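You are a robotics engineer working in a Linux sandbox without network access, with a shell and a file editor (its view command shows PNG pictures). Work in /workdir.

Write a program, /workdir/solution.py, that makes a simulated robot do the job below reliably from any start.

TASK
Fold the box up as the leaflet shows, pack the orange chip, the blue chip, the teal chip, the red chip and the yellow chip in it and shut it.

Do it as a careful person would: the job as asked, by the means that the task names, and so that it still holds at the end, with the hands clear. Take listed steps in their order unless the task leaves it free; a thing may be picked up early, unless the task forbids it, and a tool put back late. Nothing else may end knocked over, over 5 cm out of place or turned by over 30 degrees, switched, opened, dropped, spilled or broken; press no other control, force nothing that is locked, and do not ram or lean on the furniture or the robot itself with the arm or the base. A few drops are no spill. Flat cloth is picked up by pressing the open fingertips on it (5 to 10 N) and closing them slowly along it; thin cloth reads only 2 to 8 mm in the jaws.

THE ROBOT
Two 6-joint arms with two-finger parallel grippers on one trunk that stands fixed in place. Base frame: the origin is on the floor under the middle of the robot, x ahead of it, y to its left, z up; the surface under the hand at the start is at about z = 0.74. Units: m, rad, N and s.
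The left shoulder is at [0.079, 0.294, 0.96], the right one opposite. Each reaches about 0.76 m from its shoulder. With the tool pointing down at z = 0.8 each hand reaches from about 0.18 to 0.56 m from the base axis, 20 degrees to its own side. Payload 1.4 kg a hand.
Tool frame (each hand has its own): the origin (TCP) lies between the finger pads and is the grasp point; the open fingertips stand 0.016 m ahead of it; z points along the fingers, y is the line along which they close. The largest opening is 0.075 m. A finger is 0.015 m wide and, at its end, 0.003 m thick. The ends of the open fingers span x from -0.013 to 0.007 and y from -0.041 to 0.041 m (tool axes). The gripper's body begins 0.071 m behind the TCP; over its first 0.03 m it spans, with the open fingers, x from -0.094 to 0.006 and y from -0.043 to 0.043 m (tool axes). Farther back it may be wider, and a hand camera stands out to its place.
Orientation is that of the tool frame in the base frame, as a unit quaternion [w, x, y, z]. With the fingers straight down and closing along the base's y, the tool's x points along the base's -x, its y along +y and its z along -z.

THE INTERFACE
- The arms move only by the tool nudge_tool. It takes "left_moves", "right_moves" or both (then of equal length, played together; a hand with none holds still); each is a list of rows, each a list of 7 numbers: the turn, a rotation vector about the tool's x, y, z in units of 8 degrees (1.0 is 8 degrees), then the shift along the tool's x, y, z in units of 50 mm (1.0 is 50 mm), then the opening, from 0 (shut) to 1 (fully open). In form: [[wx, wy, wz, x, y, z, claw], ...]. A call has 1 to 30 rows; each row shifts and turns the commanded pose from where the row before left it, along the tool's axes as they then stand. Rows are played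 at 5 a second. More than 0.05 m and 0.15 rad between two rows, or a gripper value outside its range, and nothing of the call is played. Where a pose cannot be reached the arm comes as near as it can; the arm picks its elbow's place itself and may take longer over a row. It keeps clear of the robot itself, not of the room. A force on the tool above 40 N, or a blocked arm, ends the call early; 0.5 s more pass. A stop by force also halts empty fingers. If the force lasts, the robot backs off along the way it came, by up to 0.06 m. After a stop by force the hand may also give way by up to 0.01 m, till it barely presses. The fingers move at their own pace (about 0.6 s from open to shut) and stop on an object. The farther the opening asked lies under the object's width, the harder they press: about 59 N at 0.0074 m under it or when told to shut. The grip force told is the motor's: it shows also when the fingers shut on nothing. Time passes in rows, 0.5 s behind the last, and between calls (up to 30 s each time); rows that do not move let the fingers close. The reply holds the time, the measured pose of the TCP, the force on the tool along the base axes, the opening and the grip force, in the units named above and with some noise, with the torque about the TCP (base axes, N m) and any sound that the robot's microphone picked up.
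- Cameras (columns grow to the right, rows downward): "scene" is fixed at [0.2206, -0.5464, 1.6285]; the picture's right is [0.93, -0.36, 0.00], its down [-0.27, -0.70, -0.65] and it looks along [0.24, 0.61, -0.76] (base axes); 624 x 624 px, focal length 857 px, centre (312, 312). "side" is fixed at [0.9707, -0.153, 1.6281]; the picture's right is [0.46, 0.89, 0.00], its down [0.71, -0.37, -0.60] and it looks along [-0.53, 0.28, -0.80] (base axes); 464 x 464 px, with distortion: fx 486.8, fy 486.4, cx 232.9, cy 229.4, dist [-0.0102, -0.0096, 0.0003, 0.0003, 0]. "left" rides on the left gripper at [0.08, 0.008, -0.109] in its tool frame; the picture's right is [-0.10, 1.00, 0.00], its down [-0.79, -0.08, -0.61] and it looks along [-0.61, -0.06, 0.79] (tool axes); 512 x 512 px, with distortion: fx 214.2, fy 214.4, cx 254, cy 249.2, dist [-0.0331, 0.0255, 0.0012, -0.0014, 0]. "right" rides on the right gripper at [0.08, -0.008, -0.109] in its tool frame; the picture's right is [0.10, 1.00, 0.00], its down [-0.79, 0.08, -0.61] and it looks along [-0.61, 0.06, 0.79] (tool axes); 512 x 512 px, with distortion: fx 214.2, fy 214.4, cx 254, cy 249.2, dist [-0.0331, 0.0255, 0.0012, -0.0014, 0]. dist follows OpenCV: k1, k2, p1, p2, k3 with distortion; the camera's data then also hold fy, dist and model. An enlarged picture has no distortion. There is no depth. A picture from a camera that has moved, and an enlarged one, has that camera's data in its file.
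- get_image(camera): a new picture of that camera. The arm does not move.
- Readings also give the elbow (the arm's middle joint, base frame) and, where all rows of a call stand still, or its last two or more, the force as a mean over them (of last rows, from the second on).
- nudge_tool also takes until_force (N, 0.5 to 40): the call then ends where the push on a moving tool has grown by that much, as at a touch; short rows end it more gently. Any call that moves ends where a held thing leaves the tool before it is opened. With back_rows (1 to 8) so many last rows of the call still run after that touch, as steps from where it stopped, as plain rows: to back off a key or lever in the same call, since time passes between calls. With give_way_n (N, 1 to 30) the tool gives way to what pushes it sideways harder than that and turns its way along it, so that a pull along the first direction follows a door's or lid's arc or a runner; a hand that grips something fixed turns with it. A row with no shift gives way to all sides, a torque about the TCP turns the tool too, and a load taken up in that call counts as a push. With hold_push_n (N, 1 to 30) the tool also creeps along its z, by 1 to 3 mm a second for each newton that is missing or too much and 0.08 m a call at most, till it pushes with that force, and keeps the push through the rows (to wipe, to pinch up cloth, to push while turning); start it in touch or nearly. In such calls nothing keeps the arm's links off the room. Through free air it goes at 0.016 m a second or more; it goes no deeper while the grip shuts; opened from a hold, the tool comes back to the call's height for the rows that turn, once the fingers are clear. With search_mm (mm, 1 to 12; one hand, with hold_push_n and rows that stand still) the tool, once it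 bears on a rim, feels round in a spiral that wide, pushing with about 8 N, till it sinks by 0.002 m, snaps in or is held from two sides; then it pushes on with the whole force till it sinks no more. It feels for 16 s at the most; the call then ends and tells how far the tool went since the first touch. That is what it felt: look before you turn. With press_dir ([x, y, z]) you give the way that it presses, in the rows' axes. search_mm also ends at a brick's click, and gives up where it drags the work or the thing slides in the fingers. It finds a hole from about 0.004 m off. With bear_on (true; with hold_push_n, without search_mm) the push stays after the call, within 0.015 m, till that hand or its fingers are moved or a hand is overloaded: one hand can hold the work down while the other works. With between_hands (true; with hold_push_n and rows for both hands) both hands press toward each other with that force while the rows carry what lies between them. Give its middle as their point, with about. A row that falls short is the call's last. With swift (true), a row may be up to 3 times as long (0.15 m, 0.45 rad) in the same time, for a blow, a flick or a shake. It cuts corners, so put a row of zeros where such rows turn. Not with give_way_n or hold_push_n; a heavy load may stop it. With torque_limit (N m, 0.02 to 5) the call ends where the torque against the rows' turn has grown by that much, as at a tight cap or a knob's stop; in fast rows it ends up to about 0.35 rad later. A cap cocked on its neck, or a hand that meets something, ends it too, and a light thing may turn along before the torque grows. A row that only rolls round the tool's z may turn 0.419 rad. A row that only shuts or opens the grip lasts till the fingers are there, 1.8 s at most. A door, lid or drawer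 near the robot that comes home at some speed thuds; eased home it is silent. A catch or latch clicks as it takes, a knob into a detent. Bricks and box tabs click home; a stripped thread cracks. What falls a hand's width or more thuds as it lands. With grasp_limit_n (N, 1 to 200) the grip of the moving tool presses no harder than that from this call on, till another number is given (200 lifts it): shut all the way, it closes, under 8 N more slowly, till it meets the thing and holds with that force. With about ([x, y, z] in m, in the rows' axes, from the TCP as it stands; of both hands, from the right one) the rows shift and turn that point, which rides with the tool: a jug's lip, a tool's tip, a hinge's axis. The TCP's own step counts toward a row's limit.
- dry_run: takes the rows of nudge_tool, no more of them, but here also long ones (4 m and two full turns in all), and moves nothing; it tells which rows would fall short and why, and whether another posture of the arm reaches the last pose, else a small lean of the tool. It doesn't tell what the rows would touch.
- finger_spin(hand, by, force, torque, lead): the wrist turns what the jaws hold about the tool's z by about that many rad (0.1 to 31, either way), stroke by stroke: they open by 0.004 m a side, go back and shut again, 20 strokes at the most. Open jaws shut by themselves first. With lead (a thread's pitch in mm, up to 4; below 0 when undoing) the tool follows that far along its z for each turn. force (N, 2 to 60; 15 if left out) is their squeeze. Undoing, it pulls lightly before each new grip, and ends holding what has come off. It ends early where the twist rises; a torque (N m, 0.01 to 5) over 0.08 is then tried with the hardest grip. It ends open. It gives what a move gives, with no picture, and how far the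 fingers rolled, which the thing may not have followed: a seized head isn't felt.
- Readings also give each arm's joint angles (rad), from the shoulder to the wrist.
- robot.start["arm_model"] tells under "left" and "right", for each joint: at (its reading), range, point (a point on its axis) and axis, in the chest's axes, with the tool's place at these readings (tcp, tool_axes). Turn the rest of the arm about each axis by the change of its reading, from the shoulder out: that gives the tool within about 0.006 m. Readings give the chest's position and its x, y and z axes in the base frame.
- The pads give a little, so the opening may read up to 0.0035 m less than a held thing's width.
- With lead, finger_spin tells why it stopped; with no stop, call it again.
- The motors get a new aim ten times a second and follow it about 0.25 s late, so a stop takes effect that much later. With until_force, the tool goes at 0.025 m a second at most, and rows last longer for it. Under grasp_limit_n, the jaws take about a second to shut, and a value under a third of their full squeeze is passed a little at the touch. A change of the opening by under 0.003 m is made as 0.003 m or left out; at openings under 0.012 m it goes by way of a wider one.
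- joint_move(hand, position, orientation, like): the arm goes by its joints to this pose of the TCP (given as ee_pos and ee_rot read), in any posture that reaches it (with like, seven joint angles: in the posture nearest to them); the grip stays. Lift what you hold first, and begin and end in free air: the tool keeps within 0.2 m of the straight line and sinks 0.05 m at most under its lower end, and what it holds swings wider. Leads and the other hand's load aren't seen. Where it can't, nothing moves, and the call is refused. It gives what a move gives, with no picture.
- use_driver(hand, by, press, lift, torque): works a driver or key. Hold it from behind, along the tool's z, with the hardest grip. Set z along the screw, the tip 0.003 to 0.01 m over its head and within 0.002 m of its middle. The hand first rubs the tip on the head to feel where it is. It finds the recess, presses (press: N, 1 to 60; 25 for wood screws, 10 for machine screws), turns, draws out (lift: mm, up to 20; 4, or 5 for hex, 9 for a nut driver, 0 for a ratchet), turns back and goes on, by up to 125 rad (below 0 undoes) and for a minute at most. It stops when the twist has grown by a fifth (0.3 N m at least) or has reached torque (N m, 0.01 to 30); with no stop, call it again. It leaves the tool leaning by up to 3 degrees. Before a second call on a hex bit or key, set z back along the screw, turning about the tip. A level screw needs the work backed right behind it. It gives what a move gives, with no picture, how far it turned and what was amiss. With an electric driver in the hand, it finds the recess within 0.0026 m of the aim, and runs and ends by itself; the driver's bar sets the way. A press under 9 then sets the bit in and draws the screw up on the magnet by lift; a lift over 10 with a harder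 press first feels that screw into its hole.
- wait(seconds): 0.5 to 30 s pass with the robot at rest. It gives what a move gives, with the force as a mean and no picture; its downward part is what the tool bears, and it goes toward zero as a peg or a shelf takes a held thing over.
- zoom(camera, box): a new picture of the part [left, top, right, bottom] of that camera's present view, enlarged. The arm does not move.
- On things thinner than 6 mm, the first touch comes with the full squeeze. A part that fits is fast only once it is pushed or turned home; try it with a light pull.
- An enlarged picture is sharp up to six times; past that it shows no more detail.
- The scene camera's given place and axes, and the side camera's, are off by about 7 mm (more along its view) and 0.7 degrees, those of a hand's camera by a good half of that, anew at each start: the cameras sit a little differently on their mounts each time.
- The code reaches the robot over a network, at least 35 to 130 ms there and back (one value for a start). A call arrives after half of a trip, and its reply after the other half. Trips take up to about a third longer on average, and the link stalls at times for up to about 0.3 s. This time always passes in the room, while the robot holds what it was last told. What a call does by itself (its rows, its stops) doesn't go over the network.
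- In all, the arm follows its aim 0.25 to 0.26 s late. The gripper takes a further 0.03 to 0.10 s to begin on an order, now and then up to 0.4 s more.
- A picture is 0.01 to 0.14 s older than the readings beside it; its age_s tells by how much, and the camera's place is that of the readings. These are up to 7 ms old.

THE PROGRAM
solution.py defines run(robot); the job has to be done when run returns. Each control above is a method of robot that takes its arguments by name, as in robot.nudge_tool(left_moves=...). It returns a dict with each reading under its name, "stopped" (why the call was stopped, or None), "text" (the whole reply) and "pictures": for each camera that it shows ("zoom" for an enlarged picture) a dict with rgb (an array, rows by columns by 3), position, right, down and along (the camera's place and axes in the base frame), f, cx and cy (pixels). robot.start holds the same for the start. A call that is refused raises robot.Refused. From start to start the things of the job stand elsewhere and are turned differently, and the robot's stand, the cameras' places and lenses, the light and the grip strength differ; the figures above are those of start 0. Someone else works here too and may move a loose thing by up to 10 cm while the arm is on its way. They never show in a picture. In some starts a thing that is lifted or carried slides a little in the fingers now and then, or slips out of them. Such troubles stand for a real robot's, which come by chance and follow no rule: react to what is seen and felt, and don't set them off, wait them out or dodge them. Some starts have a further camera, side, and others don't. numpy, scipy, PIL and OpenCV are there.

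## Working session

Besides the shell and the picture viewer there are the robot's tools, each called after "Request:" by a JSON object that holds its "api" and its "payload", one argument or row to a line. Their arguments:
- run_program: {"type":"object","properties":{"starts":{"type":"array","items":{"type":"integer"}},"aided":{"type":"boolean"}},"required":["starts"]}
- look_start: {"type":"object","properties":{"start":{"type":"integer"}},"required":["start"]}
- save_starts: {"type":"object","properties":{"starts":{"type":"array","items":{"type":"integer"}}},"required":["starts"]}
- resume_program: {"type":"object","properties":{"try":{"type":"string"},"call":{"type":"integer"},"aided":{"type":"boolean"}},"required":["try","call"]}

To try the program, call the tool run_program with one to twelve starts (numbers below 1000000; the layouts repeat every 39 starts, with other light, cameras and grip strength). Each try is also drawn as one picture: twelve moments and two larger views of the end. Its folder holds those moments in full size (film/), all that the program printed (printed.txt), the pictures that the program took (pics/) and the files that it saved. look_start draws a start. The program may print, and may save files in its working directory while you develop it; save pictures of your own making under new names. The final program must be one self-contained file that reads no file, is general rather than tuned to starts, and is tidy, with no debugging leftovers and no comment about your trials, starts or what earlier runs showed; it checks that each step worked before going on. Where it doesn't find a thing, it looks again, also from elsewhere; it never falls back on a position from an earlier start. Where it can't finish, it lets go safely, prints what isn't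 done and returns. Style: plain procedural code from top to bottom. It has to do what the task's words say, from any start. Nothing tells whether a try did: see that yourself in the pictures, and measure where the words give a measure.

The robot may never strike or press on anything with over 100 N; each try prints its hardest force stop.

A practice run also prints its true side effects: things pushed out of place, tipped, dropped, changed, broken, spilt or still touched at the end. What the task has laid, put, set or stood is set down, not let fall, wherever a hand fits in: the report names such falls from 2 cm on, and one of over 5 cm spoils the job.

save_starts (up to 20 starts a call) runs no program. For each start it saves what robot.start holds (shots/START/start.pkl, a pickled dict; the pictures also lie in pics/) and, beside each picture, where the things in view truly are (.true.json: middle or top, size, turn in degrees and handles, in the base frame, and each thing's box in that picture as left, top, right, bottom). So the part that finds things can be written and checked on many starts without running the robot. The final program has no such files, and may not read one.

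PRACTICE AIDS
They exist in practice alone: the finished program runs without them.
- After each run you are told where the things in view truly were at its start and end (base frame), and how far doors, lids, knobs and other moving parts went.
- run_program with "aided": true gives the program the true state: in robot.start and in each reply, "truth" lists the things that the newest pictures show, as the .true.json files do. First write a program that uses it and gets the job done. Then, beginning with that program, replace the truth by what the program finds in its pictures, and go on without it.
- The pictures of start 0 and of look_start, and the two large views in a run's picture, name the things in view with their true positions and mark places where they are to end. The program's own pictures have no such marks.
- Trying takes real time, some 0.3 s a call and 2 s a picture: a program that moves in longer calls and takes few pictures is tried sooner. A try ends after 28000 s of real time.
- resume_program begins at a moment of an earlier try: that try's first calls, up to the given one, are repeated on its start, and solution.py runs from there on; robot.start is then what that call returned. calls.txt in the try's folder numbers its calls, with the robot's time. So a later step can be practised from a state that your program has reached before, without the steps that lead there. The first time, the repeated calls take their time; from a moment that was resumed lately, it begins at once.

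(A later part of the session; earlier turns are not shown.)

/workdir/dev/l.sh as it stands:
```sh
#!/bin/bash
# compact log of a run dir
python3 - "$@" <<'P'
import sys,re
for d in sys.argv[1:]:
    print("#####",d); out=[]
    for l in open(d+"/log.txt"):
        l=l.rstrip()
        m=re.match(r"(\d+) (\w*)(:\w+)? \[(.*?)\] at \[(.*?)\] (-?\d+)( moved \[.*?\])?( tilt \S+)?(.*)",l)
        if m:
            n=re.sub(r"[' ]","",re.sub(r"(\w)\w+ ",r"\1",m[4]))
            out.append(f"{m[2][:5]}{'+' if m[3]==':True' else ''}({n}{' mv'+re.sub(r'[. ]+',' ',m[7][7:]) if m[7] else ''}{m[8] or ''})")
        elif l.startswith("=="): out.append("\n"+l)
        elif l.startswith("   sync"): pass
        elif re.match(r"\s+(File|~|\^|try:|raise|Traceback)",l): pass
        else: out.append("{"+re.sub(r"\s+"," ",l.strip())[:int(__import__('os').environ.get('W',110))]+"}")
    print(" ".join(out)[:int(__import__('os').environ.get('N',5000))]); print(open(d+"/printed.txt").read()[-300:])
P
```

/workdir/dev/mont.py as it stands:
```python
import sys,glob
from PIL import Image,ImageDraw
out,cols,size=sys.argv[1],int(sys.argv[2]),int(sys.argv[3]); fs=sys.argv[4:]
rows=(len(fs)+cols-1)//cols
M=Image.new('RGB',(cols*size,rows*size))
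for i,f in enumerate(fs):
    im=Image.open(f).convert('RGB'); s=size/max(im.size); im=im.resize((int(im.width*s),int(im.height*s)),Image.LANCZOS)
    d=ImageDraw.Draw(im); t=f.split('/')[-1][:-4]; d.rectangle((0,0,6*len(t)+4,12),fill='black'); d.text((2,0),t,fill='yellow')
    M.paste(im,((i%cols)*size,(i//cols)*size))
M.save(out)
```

Request:
{"api": "run_program", "payload": {
  "starts": [29,9,17,6],
  "aided": true
}}

```text
start 29: the program ran to its end; ended at 1607 s after 867 calls; force stops 0; side effects: none; picture: runs/094_start29/film.png
truly, at the start (base frame, m): box middle [0.383, 0.213, 0.741], turned 169.0 degrees; orange chip middle [0.279, -0.145, 0.757], turned -83.0 degrees; box inside top [0.383, 0.211, 0.743], turned 169.0 degrees; blue chip middle [0.329, -0.231, 0.757], turned -88.0 degrees; teal chip middle [0.367, -0.139, 0.757], turned -86.0 degrees; red chip middle [0.417, -0.225, 0.757], turned -82.0 degrees; yellow chip middle [0.455, -0.132, 0.757], turned -89.0 degrees; chip board middle [0.37, -0.183, 0.744], turned -86.0 degrees; box back wall middle [0.365, 0.123, 0.741], turned to -0.0 degrees (shut 90.0, open 0.0); box right back ear middle [0.249, 0.147, 0.741], turned to 0.0 degrees (shut 90.0, open 0.0); box right lid wing middle [0.241, 0.056, 0.741], turned to 0.0 degrees (shut 90.0, open 0.0); box lid middle [0.348, 0.038, 0.741], turned to 0.0 degrees (shut 90.0, open 0.0); box right side middle [0.266, 0.236, 0.741], turned to 0.0 degrees (shut 90.0, open 0.0); box lid flap middle [0.332, -0.043, 0.741], turned to 0.0 degrees (shut 90.0, open 0.0); box left back ear middle [0.482, 0.1, 0.741], turned to 0.0 degrees (shut 90.0, open 0.0); box left lid wing middle [0.454, 0.014, 0.741], turned to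 0.0 degrees (shut 90.0, open 0.0)
truly, at the end (base frame, m): box middle [0.368, 0.186, 0.741], turned -25.0 degrees; orange chip middle [0.319, 0.208, 0.751], turned -102.0 degrees; box inside top [0.369, 0.188, 0.743], turned -25.0 degrees; blue chip middle [0.438, 0.192, 0.751], turned -23.0 degrees; teal chip middle [0.383, 0.215, 0.751], turned -24.0 degrees; red chip middle [0.334, 0.189, 0.767], turned -24.0 degrees; yellow chip middle [0.39, 0.15, 0.751], turned -24.0 degrees; chip board middle [0.37, -0.183, 0.744], turned -86.0 degrees; yellow cloth middle [0.511, -0.359, 0.757], its own corners [[0.499, -0.377, 0.754], [0.387, -0.355, 0.749], [0.551, -0.299, 0.741], [0.626, -0.405, 0.741]], 28% lying open; box left back ear middle [0.331, 0.276, 0.764], turned to 89.5 degrees (shut 90.0, open 0.0); box back wall middle [0.397, 0.249, 0.764], turned to 88.9 degrees (shut 90.0, open 0.0); box left lid wing middle [0.285, 0.228, 0.766], turned to 87.6 degrees (shut 90.0, open 0.0); box left side middle [0.28, 0.226, 0.764], turned to 89.6 degrees (shut 90.0, open 0.0); box lid middle [0.37, 0.191, 0.783], turned to 94.0 degrees (shut 90.0, open 0.0); box right back ear middle [0.46, 0.216, 0.764], turned to 89.5 degrees (shut 90.0, open 0.0); box left front ear middle [0.278, 0.155, 0.764], turned to 89.6 degrees (shut 90.0, open 0.0)
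truly, parts that move: box back wall turns from 90 (shut) to 0 (open) degrees: -0 at the start, -0.2 to 90.7 on the way, 88.9 at the end; box right back ear turns from 90 (shut) to 0 (open) degrees: 0 at the start, -11.6 to 138.3 on the way, 89.5 at the end; box right lid wing turns from 90 (shut) to 0 (open) degrees: 0 at the start, 0 to 142.3 on the way, 85.1 at the end; box lid turns from 90 (shut) to 0 (open) degrees: 0 at the start, -0.3 to 94 on the way, 94 at the end; box right side turns from 90 (shut) to 0 (open) degrees: 0 at the start, 0 to 140 on the way, 89 at the end; box lid flap turns from 90 (shut) to 0 (open) degrees: 0 at the start, 0 to 109.5 on the way, 85.9 at the end; box left back ear turns from 90 (shut) to 0 (open) degrees: 0 at the start, -20.4 to 138.9 on the way, 89.5 at the end; box left lid wing turns from 90 (shut) to 0 (open) degrees: 0 at the start, 0 to 144.4 on the way, 87.6 at the end
The box is folded, packed and shut.

start 9: the program ran to its end; ended at 1688 s after 927 calls; force stops 2, the hardest at 40 N; side effects: none; picture: runs/094_start9/film.png
truly, at the start (base frame, m): box middle [0.411, 0.204, 0.741], turned 15.0 degrees; orange chip middle [0.607, -0.206, 0.757], turned 100.0 degrees; box inside top [0.41, 0.205, 0.743], turned 15.0 degrees; blue chip middle [0.552, -0.122, 0.757], turned 95.0 degrees; teal chip middle [0.52, -0.217, 0.757], turned 97.0 degrees; red chip middle [0.465, -0.133, 0.757], turned 101.0 degrees; yellow chip middle [0.432, -0.228, 0.757], turned 94.0 degrees; blue work shorts middle [0.399, -0.669, 0.773], its own corners (two of the hem, then the upper outer ends) [[0.353, -0.659, 0.741], [0.362, -0.788, 0.741], [0.466, -0.787, 0.746], [0.492, -0.639, 0.742]],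 the middle of its top edge [0.419, -0.745, 0.741], 18% lying open; box left front ear middle [0.32, 0.082, 0.741], turned to -0.0 degrees (shut 90.0, open 0.0); box left side middle [0.295, 0.173, 0.741], turned to 0.0 degrees (shut 90.0, open 0.0); box front wall middle [0.434, 0.115, 0.741], turned to -0.0 degrees (shut 90.0, open 0.0); box wall top middle [0.441, 0.09, 0.741], turned to -0.0 degrees (shut 90.0, open 0.0); box inner wall middle [0.447, 0.065, 0.741], turned to 0.0 degrees (shut 90.0, open 0.0); box left back ear middle [0.272, 0.261, 0.741], turned to 0.0 degrees (shut 90.0, open 0.0); box back wall middle [0.387, 0.292, 0.741], turned to -0.0 degrees (shut 90.0, open 0.0); box left lid wing middle [0.259, 0.35, 0.741], turned to 0.0 degrees (shut 90.0, open 0.0)
truly, at the end (base frame, m): box middle [0.381, 0.145, 0.741], turned -27.0 degrees; orange chip middle [0.336, 0.189, 0.751], turned 156.0 degrees; box inside top [0.382, 0.147, 0.743], turned -27.0 degrees; blue chip middle [0.447, 0.137, 0.751], turned 62.0 degrees; teal chip middle [0.398, 0.174, 0.751], turned 153.0 degrees; red chip middle [0.338, 0.132, 0.751], turned 156.0 degrees; yellow chip middle [0.4, 0.105, 0.751], turned 151.0 degrees; yellow cloth middle [0.561, -0.359, 0.757], its own corners [[0.549, -0.377, 0.754], [0.437, -0.355, 0.749], [0.601, -0.299, 0.741], [0.676, -0.405, 0.741]], 28% lying open; chip board middle [0.514, -0.172, 0.744], turned 97.0 degrees; box left lid wing middle [0.324, 0.239, 0.835], turned to 86.3 degrees (shut 90.0, open 0.0); box lid middle [0.415, 0.213, 0.838], turned to 56.8 degrees (shut 90.0, open 0.0); box lid flap middle [0.405, 0.193, 0.916], turned to -16.1 degrees (shut 90.0, open 0.0); box left back ear middle [0.347, 0.237, 0.764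], turned to 87.1 degrees (shut 90.0, open 0.0); box back wall middle [0.418, 0.219, 0.759], turned to 52.3 degrees (shut 90.0, open 0.0); box left side middle [0.295, 0.188, 0.764], turned to 90.1 degrees (shut 90.0, open 0.0); box right front ear middle [0.412, 0.056, 0.764], turned to 89.6 degrees (shut 90.0, open 0.0)
truly, parts that move: box left front ear turns from 90 (shut) to 0 (open) degrees: -0 at the start, -11.8 to 143.7 on the way, 89.6 at the end; box left side turns from 90 (shut) to 0 (open) degrees: 0 at the start, 0 to 140.1 on the way, 90.1 at the end; box front wall turns from 90 (shut) to 0 (open) degrees: -0 at the start, -0.1 to 90.7 on the way, 89.4 at the end; box wall top turns from 90 (shut) to 0 (open) degrees: -0 at the start, -0.1 to 117 on the way, 84.8 at the end; box inner wall turns from 90 (shut) to 0 (open) degrees: 0 at the start, -1.4 to 109.4 on the way, 94.3 at the end; box left back ear turns from 90 (shut) to 0 (open) degrees: 0 at the start, -11.8 to 143.3 on the way, 87.1 at the end; box back wall turns from 90 (shut) to 0 (open) degrees: -0 at the start, -0.4 to 90.7 on the way, 52.3 at the end; box left lid wing turns from 90 (shut) to 0 (open) degrees: 0 at the start, 0 to 149.8 on the way, 86.3 at the end
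Stopped: the lid does not stay shut. Not done: shut the lid.

start 17: the program ran to its end; ended at 1706 s after 960 calls; force stops 3, the hardest at 44 N; side effects: none; picture: runs/094_start17/film.png
truly, at the start (base frame, m): box middle [0.369, 0.232, 0.741], turned -55.0 degrees; orange chip middle [0.374, -0.024, 0.757], turned -84.0 degrees; box inside top [0.37, 0.233, 0.743], turned -55.0 degrees; blue chip middle [0.423, -0.112, 0.757], turned -89.0 degrees; teal chip middle [0.462, -0.02, 0.757], turned -87.0 degrees; red chip middle [0.51, -0.108, 0.757], turned -83.0 degrees; yellow chip middle [0.55, -0.016, 0.757], turned -90.0 degrees; box wall top middle [0.272, 0.164, 0.741], turned to -0.0 degrees (shut 90.0, open 0.0); box front wall middle [0.293, 0.179, 0.741], turned to -0.0 degrees (shut 90.0, open 0.0); box inner wall middle [0.251, 0.15, 0.741], turned to -0.0 degrees (shut 90.0, open 0.0); box right front ear middle [0.36, 0.08, 0.741], turned to -0.0 degrees (shut 90.0, open 0.0); chip board middle [0.464, -0.065, 0.744], turned -87.0 degrees; box right side middle [0.437, 0.134, 0.741], turned to 0.0 degrees (shut 90.0, open 0.0); box left front ear middle [0.223, 0.275, 0.741], turned to -0.0 degrees (shut 90.0, open 0.0); box left side middle [0.3, 0.329, 0.741], turned to 0.0 degrees (shut 90.0, open 0.0); box back wall middle [0.444, 0.284, 0.741], turned to -0.0 degrees (shut 90.0, open 0.0)
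truly, at the end (base frame, m): box middle [0.376, 0.142, 0.741], turned -28.0 degrees; orange chip middle [0.333, 0.194, 0.751], turned -125.0 degrees; box inside top [0.376, 0.144, 0.743], turned -28.0 degrees; blue chip middle [0.442, 0.136, 0.751], turned -22.0 degrees; teal chip middle [0.393, 0.173, 0.751], turned -28.0 degrees; red chip middle [0.334, 0.134, 0.751], turned -27.0 degrees; yellow chip middle [0.393, 0.103, 0.751], turned -31.0 degrees; yellow cloth middle [0.561, -0.259, 0.757], its own corners [[0.549, -0.277, 0.754], [0.437, -0.255, 0.749], [0.601, -0.199, 0.741], [0.676, -0.305, 0.741]], 28% lying open; box left lid wing middle [0.321, 0.237, 0.834], turned to 86.9 degrees (shut 90.0, open 0.0); blue work shorts middle [0.399, -0.569, 0.773], its own corners (two of the hem, then the upper outer ends) [[0.353, -0.559, 0.741], [0.362, -0.688, 0.741], [0.466, -0.687, 0.746], [0.492, -0.539, 0.742]], the middle of its top edge [0.419, -0.645, 0.741], 18% lying open; chip board middle [0.464, -0.065, 0.744], turned -87.0 degrees; box left back ear middle [0.344, 0.235, 0.764], turned to 86.5 degrees (shut 90.0, open 0.0); box lid flap middle [0.401, 0.189, 0.916], turned to -19.1 degrees (shut 90.0, open 0.0); box lid middle [0.411, 0.208, 0.838], turned to 57.4 degrees (shut 90.0, open 0.0); box back wall middle [0.415, 0.215, 0.759], turned to 52.4 degrees (shut 90.0, open 0.0); box left side middle [0.29, 0.188, 0.764], turned to 89.4 degrees (shut 90.0, open 0.0)
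truly, parts that move: box wall top turns from 90 (shut) to 0 (open) degrees: -0 at the start, -0.1 to 118.5 on the way, 88.4 at the end; box front wall turns from 90 (shut) to 0 (open) degrees: -0 at the start, -0.1 to 93.9 on the way, 89.3 at the end; box inner wall turns from 90 (shut) to 0 (open) degrees: -0 at the start, -1.4 to 108.8 on the way, 90.7 at the end; box right front ear turns from 90 (shut) to 0 (open) degrees: -0 at the start, -7.3 to 134.7 on the way, 89.6 at the end; box right side turns from 90 (shut) to 0 (open) degrees: 0 at the start, 0 to 137.9 on the way, 90.5 at the end; box left front ear turns from 90 (shut) to 0 (open) degrees: -0 at the start, -2.3 to 136.8 on the way, 89.6 at the end; box left side turns from 90 (shut) to 0 (open) degrees: 0 at the start, 0 to 135.8 on the way, 89.4 at the end; box back wall turns from 90 (shut) to 0 (open) degrees: -0 at the start, -0.2 to 90.6 on the way, 52.4 at the end
Stopped: the lid does not stay shut. Not done: shut the lid.

start 6: the program ran to its end; ended at 1749 s after 961 calls; force stops 2, the hardest at 41 N; side effects: none; picture: runs/094_start6/film.png
truly, at the start (base frame, m): box middle [0.521, 0.189, 0.741], turned -17.0 degrees; orange chip middle [0.39, -0.109, 0.757], turned -78.0 degrees; box inside top [0.521, 0.191, 0.743], turned -17.0 degrees; blue chip middle [0.448, -0.191, 0.757], turned -83.0 degrees; teal chip middle [0.477, -0.095, 0.757], turned -81.0 degrees; red chip middle [0.535, -0.177, 0.757], turned -77.0 degrees; yellow chip middle [0.564, -0.081, 0.757], turned -84.0 degrees; box left front ear middle [0.379, 0.134, 0.741], turned to -0.0 degrees (shut 90.0, open 0.0); box left side middle [0.407, 0.224, 0.741], turned to 0.0 degrees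 (shut 90.0, open 0.0); box inner wall middle [0.479, 0.052, 0.741], turned to 0.0 degrees (shut 90.0, open 0.0); box wall top middle [0.486, 0.077, 0.741], turned to -0.0 degrees (shut 90.0, open 0.0); box front wall middle [0.494, 0.101, 0.741], turned to -0.0 degrees (shut 90.0, open 0.0); box left back ear middle [0.433, 0.311, 0.741], turned to 0.0 degrees (shut 90.0, open 0.0); chip board middle [0.485, -0.139, 0.744], turned -81.0 degrees; blue work shorts middle [0.449, -0.669, 0.773], its own corners (two of the hem, then the upper outer ends) [[0.403, -0.659, 0.741], [0.412, -0.788, 0.741], [0.516, -0.787, 0.746], [0.542, -0.639, 0.742]], the middle of its top edge [0.469, -0.745, 0.741], 18% lying open; box right front ear middle [0.607, 0.065, 0.741], turned to -0.0 degrees (shut 90.0, open 0.0)
truly, at the end (base frame, m): box middle [0.385, 0.143, 0.741], turned -27.0 degrees; orange chip middle [0.338, 0.192, 0.751], turned -33.0 degrees; box inside top [0.386, 0.144, 0.743], turned -27.0 degrees; blue chip middle [0.451, 0.134, 0.751], turned -23.0 degrees; teal chip middle [0.4, 0.171, 0.751], turned -26.0 degrees; red chip middle [0.343, 0.129, 0.751], turned -22.0 degrees; yellow chip middle [0.401, 0.099, 0.751], turned -29.0 degrees; chip board middle [0.485, -0.139, 0.744], turned -81.0 degrees; box left lid wing middle [0.331, 0.241, 0.836], turned to 87.1 degrees (shut 90.0, open 0.0); yellow cloth middle [0.611, -0.359, 0.757], its own corners [[0.599, -0.377, 0.754], [0.487, -0.355, 0.749], [0.651, -0.299, 0.741], [0.726, -0.405, 0.741]], 28% lying open; box lid flap middle [0.415, 0.201, 0.917], turned to -22.0 degrees (shut 90.0, open 0.0); box lid middle [0.422, 0.214, 0.838], turned to 55.4 degrees (shut 90.0, open 0.0); box left back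 ear middle [0.352, 0.235, 0.764], turned to 86.3 degrees (shut 90.0, open 0.0); box back wall middle [0.423, 0.217, 0.759], turned to 50.4 degrees (shut 90.0, open 0.0); box left side middle [0.299, 0.187, 0.764], turned to 89.4 degrees (shut 90.0, open 0.0); box right front ear middle [0.416, 0.053, 0.764], turned to 89.6 degrees (shut 90.0, open 0.0)
truly, parts that move: box left front ear turns from 90 (shut) to 0 (open) degrees: -0 at the start, -10.6 to 137.8 on the way, 89.6 at the end; box left side turns from 90 (shut) to 0 (open) degrees: 0 at the start, 0 to 139.4 on the way, 89.4 at the end; box inner wall turns from 90 (shut) to 0 (open) degrees: 0 at the start, -1.2 to 109.7 on the way, 95.1 at the end; box wall top turns from 90 (shut) to 0 (open) degrees: -0 at the start, -0 to 119.4 on the way, 84 at the end; box front wall turns from 90 (shut) to 0 (open) degrees: -0 at the start, -0.4 to 90.6 on the way, 89.4 at the end; box left back ear turns from 90 (shut) to 0 (open) degrees: 0 at the start, -10.6 to 138.4 on the way, 86.3 at the end; box right front ear turns from 90 (shut) to 0 (open) degrees: -0 at the start, -18.8 to 138.6 on the way, 89.6 at the end; box left lid wing turns from 90 (shut) to 0 (open) degrees: 0 at the start, 0 to 145.7 on the way, 87.1 at the end
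Stopped: the lid does not stay shut. Not done: shut the lid.
```

```bash
cd /workdir/runs; W=150 N=7000 ../dev/l.sh 094_start29 | sed 's/== /\n== /g' | cut -c1-2600 | grep -v '^$' ; for r in 094_start9 094_start17 094_start6; do echo $r; sed -n '/== shut/,$p' $r/log.txt | grep -v sync | head -12 | cut -c1-170; done; python3 ../dev/mont.py /tmp/m1.png 5 300 094_start29/s0[1-9].png 094_start29/s10.png 094_start9/s0[1-9].png 094_start9/s10.png
```

```text
##### 094_start29
== find the blank @call 0 t=None level 0.0 0.0 {cal llllllllllrrrrrrrrrrrrrrllllll [2, 2, 1, 4, 1, 3, 4, 2, 2, 1, 3, 1, 2, 2, 1, 1, 2, 2, 4, 2, 4, 2, 2, 2, 2, 3, 1, 2, 3, 2]} {left [-0.7 -1.1 0.4 -2.5 -1.2 1.3] [-7. -0.] [ 0.3 0.1 0. 1. 1.6 -2.4]} {right [-0.3 0.2 -0.7 -0. -2.4 5.7] [-1. 5.] [-0.2 0.3 0.2 -2.1 -0.9 5.1]} 
== find the chips @call 97 t=94.4 level 0.0 0.0 
== fold the sides @call 101 t=101.0 level 0.0 0.0 slide( mv[ 39 -53 ]) roll_(ls17 mv[-7 1 ]) roll_(ls35) roll_+(ls74) roll_+(ls85) carry() roll_(rs17) roll_(rs35) roll_+(rs74 mv[4 1 ]) roll_+(rs83) 
== fold the ears @call 216 t=369.2 level 0.1 0.0 sweep(rbe43) sweep(rbe82) sweep(lbe48) sweep(lbe83) carry( mv[-5 3 ]) sweep(rfe44) sweep(rfe87) sweep(lfe51) sweep(lfe86) squar(rs84) squar(ls86) 
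== crease the wall top @call 341 t=632.0 level 0.2 0.0 roll_(wt8 mv[ 2 -3 ]) roll_(wt15 mv[11 8 ]) roll_(wt24 mv[8 3 ]) roll_+(wt71 mv[ 2 -3 ]) 
== fold the front wall @call 390 t=758.1 level 0.5 0.0 carry() (fw0) {> 439 stopped in row 3 (right hand): the held thing left the tool; the commanded pose is now the measured one} wrap_(fw90,wt70,iw108) {> 468 heard: click, click} seat_(fw89,wt84,iw95) 
== crease the wings and the flap @call 473 t=877.6 level -1.1 -1.2 roll_(rw0 mv[ 4 -0 ]) roll_(rw5) roll_(rw28) roll_+(rw60 mv[-3 -2 ]) roll_+(rw85) roll_+(rw85) carry( mv[-5 -1 ]) roll_(lw2?) roll_(lw18?) roll_(lw39) roll_+(lw73) roll_+(lw86 mv[-3 -3 ]) carry( mv[3 2 ]) roll_(f1 mv[0 3 ]) roll_(f12 mv[0 4 ]) roll_(f41) roll_+(f63 mv[-0 5 ]) 
== raise the back wall @call 672 t=1340.4 level -0.2 -1.2 carry( mv[1 5 ]) tip_b(bw33,l-0) 
== put the box ready @call 694 t=1390.9 level -0.2 -1.2 carry( mv[2 2 ]) () 
== pack the orange chip @call 708 t=1415.3 level -0.2 -1.2 put_c() {orange [-41. 3. 10.]} 
== pack the blue chip @call 730 t=1440.6 level -0.2 -1.2 put_c() {blue [43. 32. 10.]} 
== pack the teal chip @call 751 t=1466.6 level -0.2 -1.2 put_c() {teal [ 2. 32. 10.]} 
== pack the red chip @call 780 t=1501.1 level -0.2 -1.2 put_c() {red [-32. -12. 26.]} 
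== pack the yellow chip @call 801 t=1526.2 level -0.2 -1.2 put_c() {yellow [ 35. -23. 10.]} 
== shut the lid @call 822 t=1549.5 level -0.2 -1.2 {24 bw=90.6 ll=61.7 ff=63.8 rw=85.1? lw=86.1? box [369. 192.] -25 l [ 4. 48. 52.] [-1. 3. 2.] r [ -1. -85. 28.] [ 0. -3. 1.]} {25 bw=90.6 ll=64.5 ff=63.3 rw=85.1? lw=86.1? box [369. 192.] -25 l [ 5. 47. 51.] [ 1. 0. -1.] r [ 0. -85. 48.] [ 0. 6. -7.]} {27 bw=90.6 ll=59.5 ff=101.5 rw=85.1? lw=86.1? box [370. 188.] -25 l [ 6. 48. 55.] [1. 0. 1.] r [ -3. -63. 50.] [ 1. -6. 1.]} {29 bw=90.6 ll=66.9 ff=105.6 rw=85.1? lw=86.1? box [370. 188.] -25 l [ 5. 46. 49.] [ 2. -1. 3.] r [ -2. -62. 49.] [ 1. -5. -0.]} {29 bw=90.7 ll=67.3 ff=105.7 rw=85.1? lw=86.1? box [370. 186.] -25 l [ 5. 46. 50.] [-1. 2. 11.] r [ -3. -62. 48.] [ 1. -5. 0.]} {30 bw=89.0 ll=78.1 ff=95.5 rw=85.1? lw=86.1? box [370. 186.] -25 l [ 4. 46. 42.] [ 4. -3. 0.] r [ -4. -102. 54.] [-0. 3. -5.]} {31 bw=90.0 ll=92.9 ff=87.2 rw=85.1? lw=86.1? box [368. 187.] -25 l [-0. 45. 29.] [ 3. -3. 3.] r [ -2. -101. 55.] [-0. 4. -5.]} {33 bw=88.9 ll=94.0 ff=85.9 rw=85.1? lw=86.1? box [368. 186.] -25 l [ 6. 90. 106.] [ 6. -3. -10.] r [ -2. -101. 56.] [-0. 2. -3.]} lower(bw89?,l94 mv[ 2 -5 ])
The box is folded, packed and shut.
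094_start9
== shut the lid @call 824 t=1563.8 level -0.7 0.0
   24 bw=90.6 ll=62.3 ff=63.2 rw=85.6? lw=89.4? box [369. 195.] -25  l [ 4. 48. 53.] [-3.  4.  6.] r [ -1. -83.  28.] [-1. -3.  2.]
   25 bw=90.6 ll=64.8 ff=63.2 rw=85.6? lw=89.4? box [369. 194.] -25  l [ 4. 48. 51.] [-1.  2.  3.] r [  1. -82.  47.] [-0.  7. -8.]
   27 bw=90.6 ll=59.8 ff=97.1 rw=85.6? lw=89.4? box [370. 191.] -25  l [ 5. 49. 55.] [-1.  2.  4.] r [ -2. -64.  49.] [ 0. -6.  0.]
   29 bw=90.6 ll=66.8 ff=102.1 rw=85.6? lw=89.4? box [370. 191.] -25  l [ 5. 47. 50.] [-1.  1.  8.] r [ -2. -63.  49.] [-0. -5. -0.]
   29 bw=90.7 ll=67.5 ff=102.9 rw=85.6? lw=89.4? box [370. 188.] -25  l [ 5. 46. 50.] [-3.  3. 14.] r [ -3. -63.  47.] [ 0. -5. -0.]
   30 bw=90.3 ll=78.0 ff=60.1 rw=85.6? lw=89.4? box [370. 186.] -26  l [-0. 49. 41.] [ 2. -2.  2.] r [  -3. -101.   55.] [-0.  1. -3.]
   31 bw=90.6 ll=86.4 ff=24.2 rw=85.6? lw=89.4? box [369. 186.] -26  l [-0. 49. 35.] [-2.  1. 15.] r [ -2. -99.  56.] [-0.  2. -3.]
   33 bw=58.5 ll=56.4 ff=27.3 rw=85.6? lw=89.4 box [369. 185.] -26  l [  1.  94. 107.] [ 5. -1. -8.] r [ -2. -98.  57.] [-0.  1. -1.]
865 lower_lid ['back wall 57?', 'lid 53'] at [0.369 0.185] -26 moved [ 4. -8.]  fw=89 wt=83 iw=96 bw=57 lid=53 flap=27 rs=89 rfe=90 rbe=90 rw=86 ls=89 lfe=90 lbe=90 lw=89
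   24 bw=78.2 ll=59.1 ff=27.3? rw=85.9? lw=89.4? box [374. 161.] -27  l [ 1. 66. 64.] [0. 3. 9.] r [-13. -78.  21.] [ 1. -7.  3.]
   25 bw=80.1 ll=59.2 ff=27.3? rw=85.9? lw=89.4? box [374. 161.] -27  l [ 1. 64. 63.] [2. 1. 6.] r [-13. -76.  38.] [ 0.  4. -9.]
094_start17
== shut the lid @call 857 t=1578.4 level 0.4 -1.2
   24 bw=90.6 ll=65.4 ff=71.8 rw=89.7? lw=90.5? box [366. 194.] -26  l [ 7. 51. 50.] [-0.  1. -0.] r [ -1. -79.  30.] [ 0. -1.  0.]
   25 bw=90.6 ll=67.0 ff=67.6 rw=89.7? lw=90.5? box [366. 193.] -26  l [ 7. 51. 49.] [ 1. -0. -3.] r [ -0. -80.  48.] [ 1.  7. -8.]
   27 bw=90.6 ll=62.1 ff=109.8 rw=89.7? lw=90.5? box [367. 189.] -26  l [ 7. 52. 53.] [ 2. -0. -1.] r [ -1. -56.  53.] [ 1. -4. -0.]
   29 bw=90.6 ll=65.8 ff=108.9 rw=89.7? lw=90.5? box [367. 188.] -26  l [ 7. 50. 50.] [1. 0. 6.] r [ -2. -58.  51.] [ 1. -5. -0.]
   29 bw=90.6 ll=67.2 ff=108.2 rw=89.7? lw=90.5? box [366. 184.] -27  l [ 7. 51. 51.] [-1.  1. 11.] r [ -2. -59.  47.] [ 1. -5. -1.]
   30 bw=90.3 ll=76.9 ff=67.5 rw=89.7? lw=90.5? box [366. 183.] -27  l [ 3. 53. 43.] [ 3. -3.  2.] r [ -2. -95.  56.] [ 1.  3. -6.]
   31 bw=90.6 ll=86.6 ff=22.1 rw=89.7? lw=90.5? box [366. 183.] -27  l [ 3. 51. 35.] [ 1. -2. 11.] r [ -2. -93.  57.] [ 1.  4. -6.]
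   33 bw=57.8 ll=56.1 ff=29.5 rw=89.7? lw=90.5 box [366. 182.] -27  l [  0.  97. 107.] [ 4. -1. -8.] r [ -3. -92.  58.] [ 1.  3. -4.]
898 lower_lid ['back wall 58?', 'lid 53'] at [0.366 0.182] -27 moved [  5. -11.]  fw=89 wt=87 iw=92 bw=58 lid=53 flap=30 rs=89 rfe=90 rbe=90 rw=90 ls=89 lfe=90 lbe=90 lw=
   24 bw=76.2 ll=59.3 ff=29.5? rw=89.6? lw=89.8? box [370. 159.] -28  l [ 1. 67. 67.] [-3.  7. 13.] r [-14. -78.  22.] [-0. -6.  2.]
   25 bw=80.8 ll=60.9 ff=-10.7 rw=89.6? lw=89.8? box [370. 159.] -28  l [-0. 61. 63.] [ 3. -0.  5.] r [-11. -74.  42.] [ 1.  3. -8.]
094_start6
== shut the lid @call 836 t=1585.8 level -1.1 0.0
   24 bw=90.6 ll=63.6 ff=68.5 rw=87.1? lw=86.9? box [366. 186.] -25  l [ 5. 50. 52.] [-2.  3.  3.] r [ -0. -79.  30.] [ 0. -0. -1.]
   25 bw=90.6 ll=65.1 ff=67.1 rw=87.1? lw=86.9? box [366. 186.] -25  l [ 5. 50. 51.] [-1.  2.  1.] r [  0. -82.  48.] [ 1.  8. -9.]
   27 bw=90.6 ll=61.6 ff=101.1 rw=87.1? lw=86.9? box [367. 183.] -25  l [ 5. 51. 54.] [-1.  2.  3.] r [ -1. -60.  51.] [ 0. -5.  1.]
   29 bw=90.6 ll=66.9 ff=100.4 rw=87.1? lw=86.9? box [367. 183.] -25  l [ 6. 49. 50.] [-1.  2.  7.] r [ -1. -63.  49.] [ 0. -5.  0.]
   29 bw=90.6 ll=67.6 ff=101.5 rw=87.1? lw=86.9? box [366. 180.] -25  l [ 6. 48. 50.] [-4.  3. 13.] r [ -1. -62.  47.] [ 0. -6.  0.]
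   30 bw=90.4 ll=77.2 ff=63.1 rw=87.1? lw=86.9? box [366. 179.] -26  l [ 3. 51. 43.] [ 2. -1.  2.] r [  -1. -101.   54.] [ 0.  4. -6.]
   31 bw=90.6 ll=86.8 ff=18.9 rw=87.1? lw=86.9? box [366. 179.] -26  l [ 2. 48. 35.] [-1. -0. 12.] r [  -1. -101.   55.] [ 0.  2. -4.]
   33 bw=58.2 ll=56.2 ff=28.8 rw=87.1? lw=87.0 box [366. 177.] -26  l [  4.  97. 109.] [ 5.  0. -8.] r [ -2. -99.  56.] [ 0.  1. -2.]
877 lower_lid ['back wall 58?', 'lid 52'] at [0.366 0.177] -26 moved [ 4. -8.]  fw=89 wt=82 iw=97 bw=58 lid=52 flap=29 rs=89 rfe=90 rbe=90 rw=87 ls=89 lfe=90 lbe=90 lw=87
   24 bw=70.8 ll=59.8 ff=28.8? rw=87.3? lw=86.3 box [372. 150.] -27  l [ 0. 75. 68.] [-7. 12. 18.] r [-15. -76.  22.] [ 0. -8.  5.]
   25 bw=79.6 ll=60.3 ff=28.8? rw=87.3? lw=86.3? box [372. 150.] -28  l [-1. 64. 63.] [ 5. -2.  3.] r [-15. -74.  40.] [ 0.  4. -8.]Traceback (most recent call last):
  File "/workdir/runs/../dev/mont.py", line 7, in <module>
    im=Image.open(f).convert('RGB'); s=size/max(im.size); im=im.resize((int(im.width*s),int(im.height*s)),Image.LANCZOS)
       ~~~~~~~~~~^^^
    fp = builtins.open(filename, "rb")
FileNotFoundError: [Errno 2] No such file or directory: '094_start29/s10.png'
```

View /tmp/m1.png

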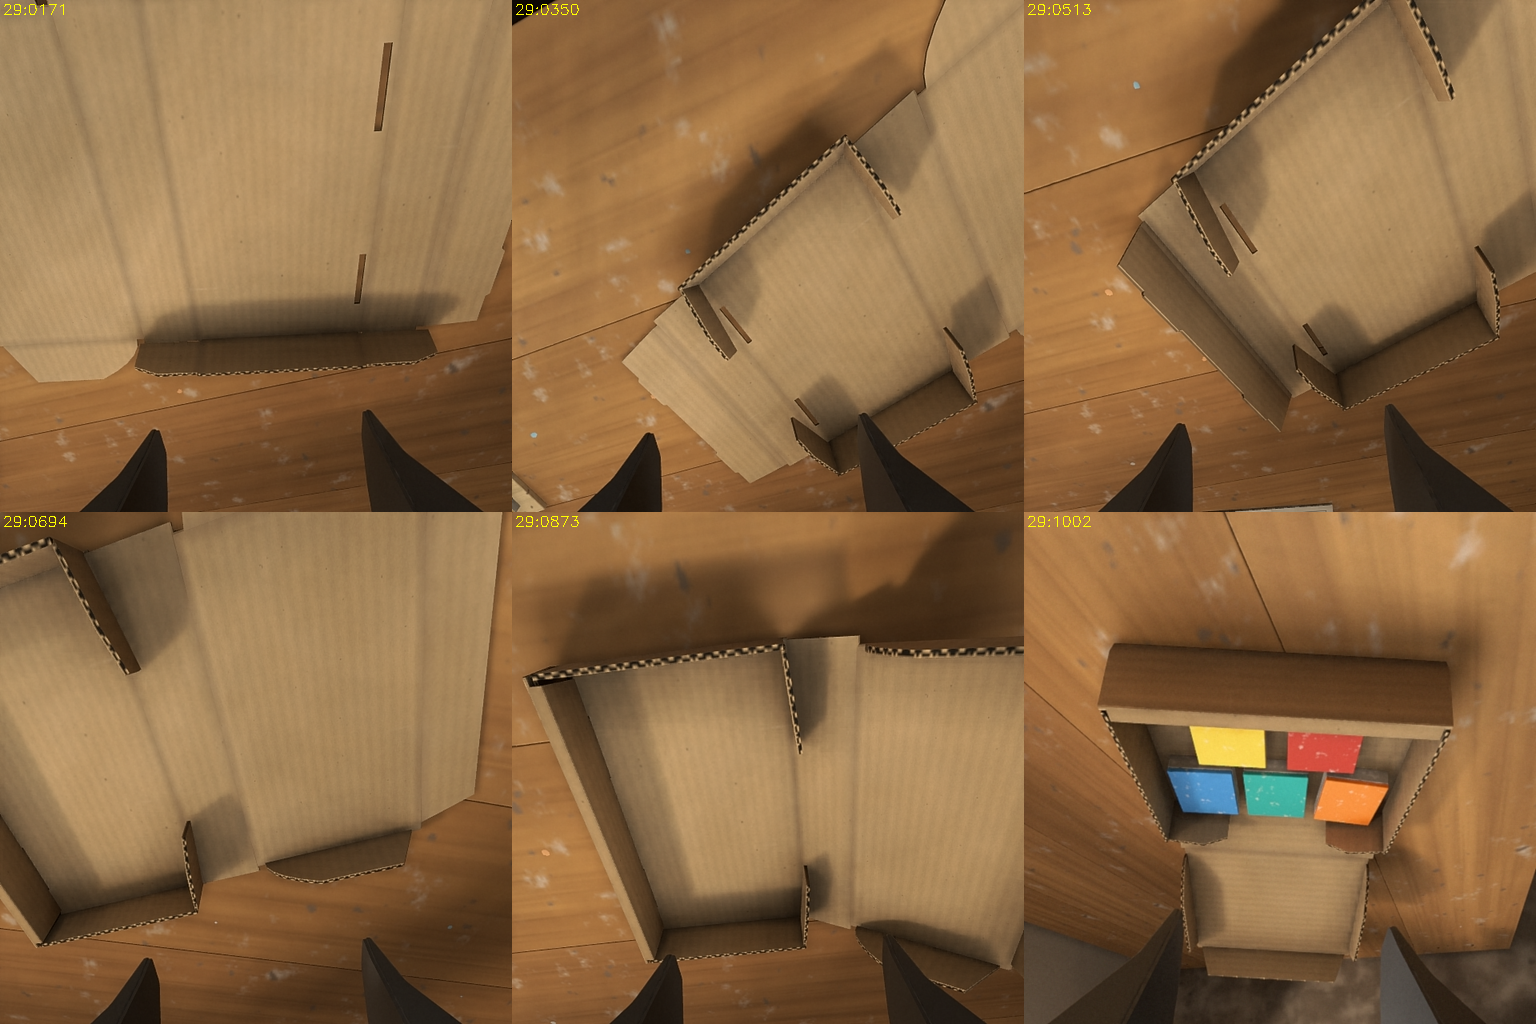

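```bash
cd /workdir/runs; python3 ../dev/mont.py /tmp/m1.png 4 380 094_start29/s0[3-6].png 094_start9/s0[3-6].png 094_start17/s0[3-6].png; cat ../dev/shut_ok.py | head -70
```

```text
def shut(h="left"):
    peek(np.array([.36,.19,.76]), .1); B = box(); all_angles(B); a0 = angle("back wall"); o = "right"; yaw = yaw_of(B); g = .07
    def pic(): keep(zoom_on("side", apply(B, (0, 0, .04)), .14)["pictures"]["zoom"]["rgb"])
    def horn(y, z): R = tool_axes(math.pi / 2, D(40)); return B @ frame(R, np.array([0, y, z]) - R @ (-.003, 0, TIP))
    def tip(a, b, s=.1, lean=32):
        F = panel_frames(B, {"back": D(a), "lid": D(b)})["lid"]
        P = apply(F, (0, .114 + s, -.0015)) if a + b >= 90 else apply(F, (0, .2422, -.0015)) - (.128 - s) * UP
        R = tool_axes(yaw, D(28), -D(lean)); return frame(R, P - R @ (.004, -g / 2 - .002, TIP))
    def rep(tag): log(tag, all_angles(B), err(h), err(o), (apply(inverse(B), box()[:3, 3]) * 1000).round(), S["tilt"])
    hover(o, horn(-.09, .04), .06, .062); settle(o, horn(-.078, .036)); move(o, horn(-.072, .036))
    T = shifted(tip(a0, 0), B[:3, 1] * .015); now = true_pose(h)
    move(h, lifted(T, .04), g); settle(h, T)
    for pts in ([(a, 0) for a in np.linspace(a0, 90, 8)], [(90, 2, .08), (90, 4, .06), (90, 4, .06)], [(90, b, .06) for b in (10, 18, 26, 34, 42)], [(90, b, .06, 35) for b in (50, 56, 62, 66, 66)]):
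        move(h, [tip(*p) for p in pts]); rep(pts[-1])
    pic(); show(o, (100, 60, 410, 370))
    move(o, [horn(-.08, .04), horn(-.085, .052)]); settle(o, horn(-.082, .053)); rep("up")
    move(o, [horn(y, .053) for y in (-.075, -.065, -.056, -.056)], load=[None] + [(-4 * B[:3, 1], (0, 0, TIP))] * 3); rep("pushed"); show(o, (100, 60, 410, 370))
    for b, lean in ((72, 32), (78, 29)):
        move(h, [tip(90, x, .06, lean) for x in (b - 3, b, b)], load=(5 * UP, (0, -g / 2, TIP))); rep(b); show(o, (100, 60, 410, 370))
    move(o, [horn(-.07, .056), horn(-.1, .06)]); rep("away")
    move(h, [tip(90, x, .06, 25) for x in (82, 86, 90, 90)], load=(10 * UP, (0, -g / 2, TIP))); rep("down"); S["last"] = S["robot"].wait(seconds=20); show(o, (100, 60, 410, 370))
    T = tip(90, 90, .06, 25); move(h, [shifted(lifted(T, z), B[:3, 1] * z * .5) for z in (0, .005, .01, .02, .03, .05, .08, .12)]); rep("free"); S["last"] = S["robot"].wait(seconds=30); rep("later")
    show(o, (100, 60, 410, 370)); pic()
def run(robot):
    setup(robot); shut()
```

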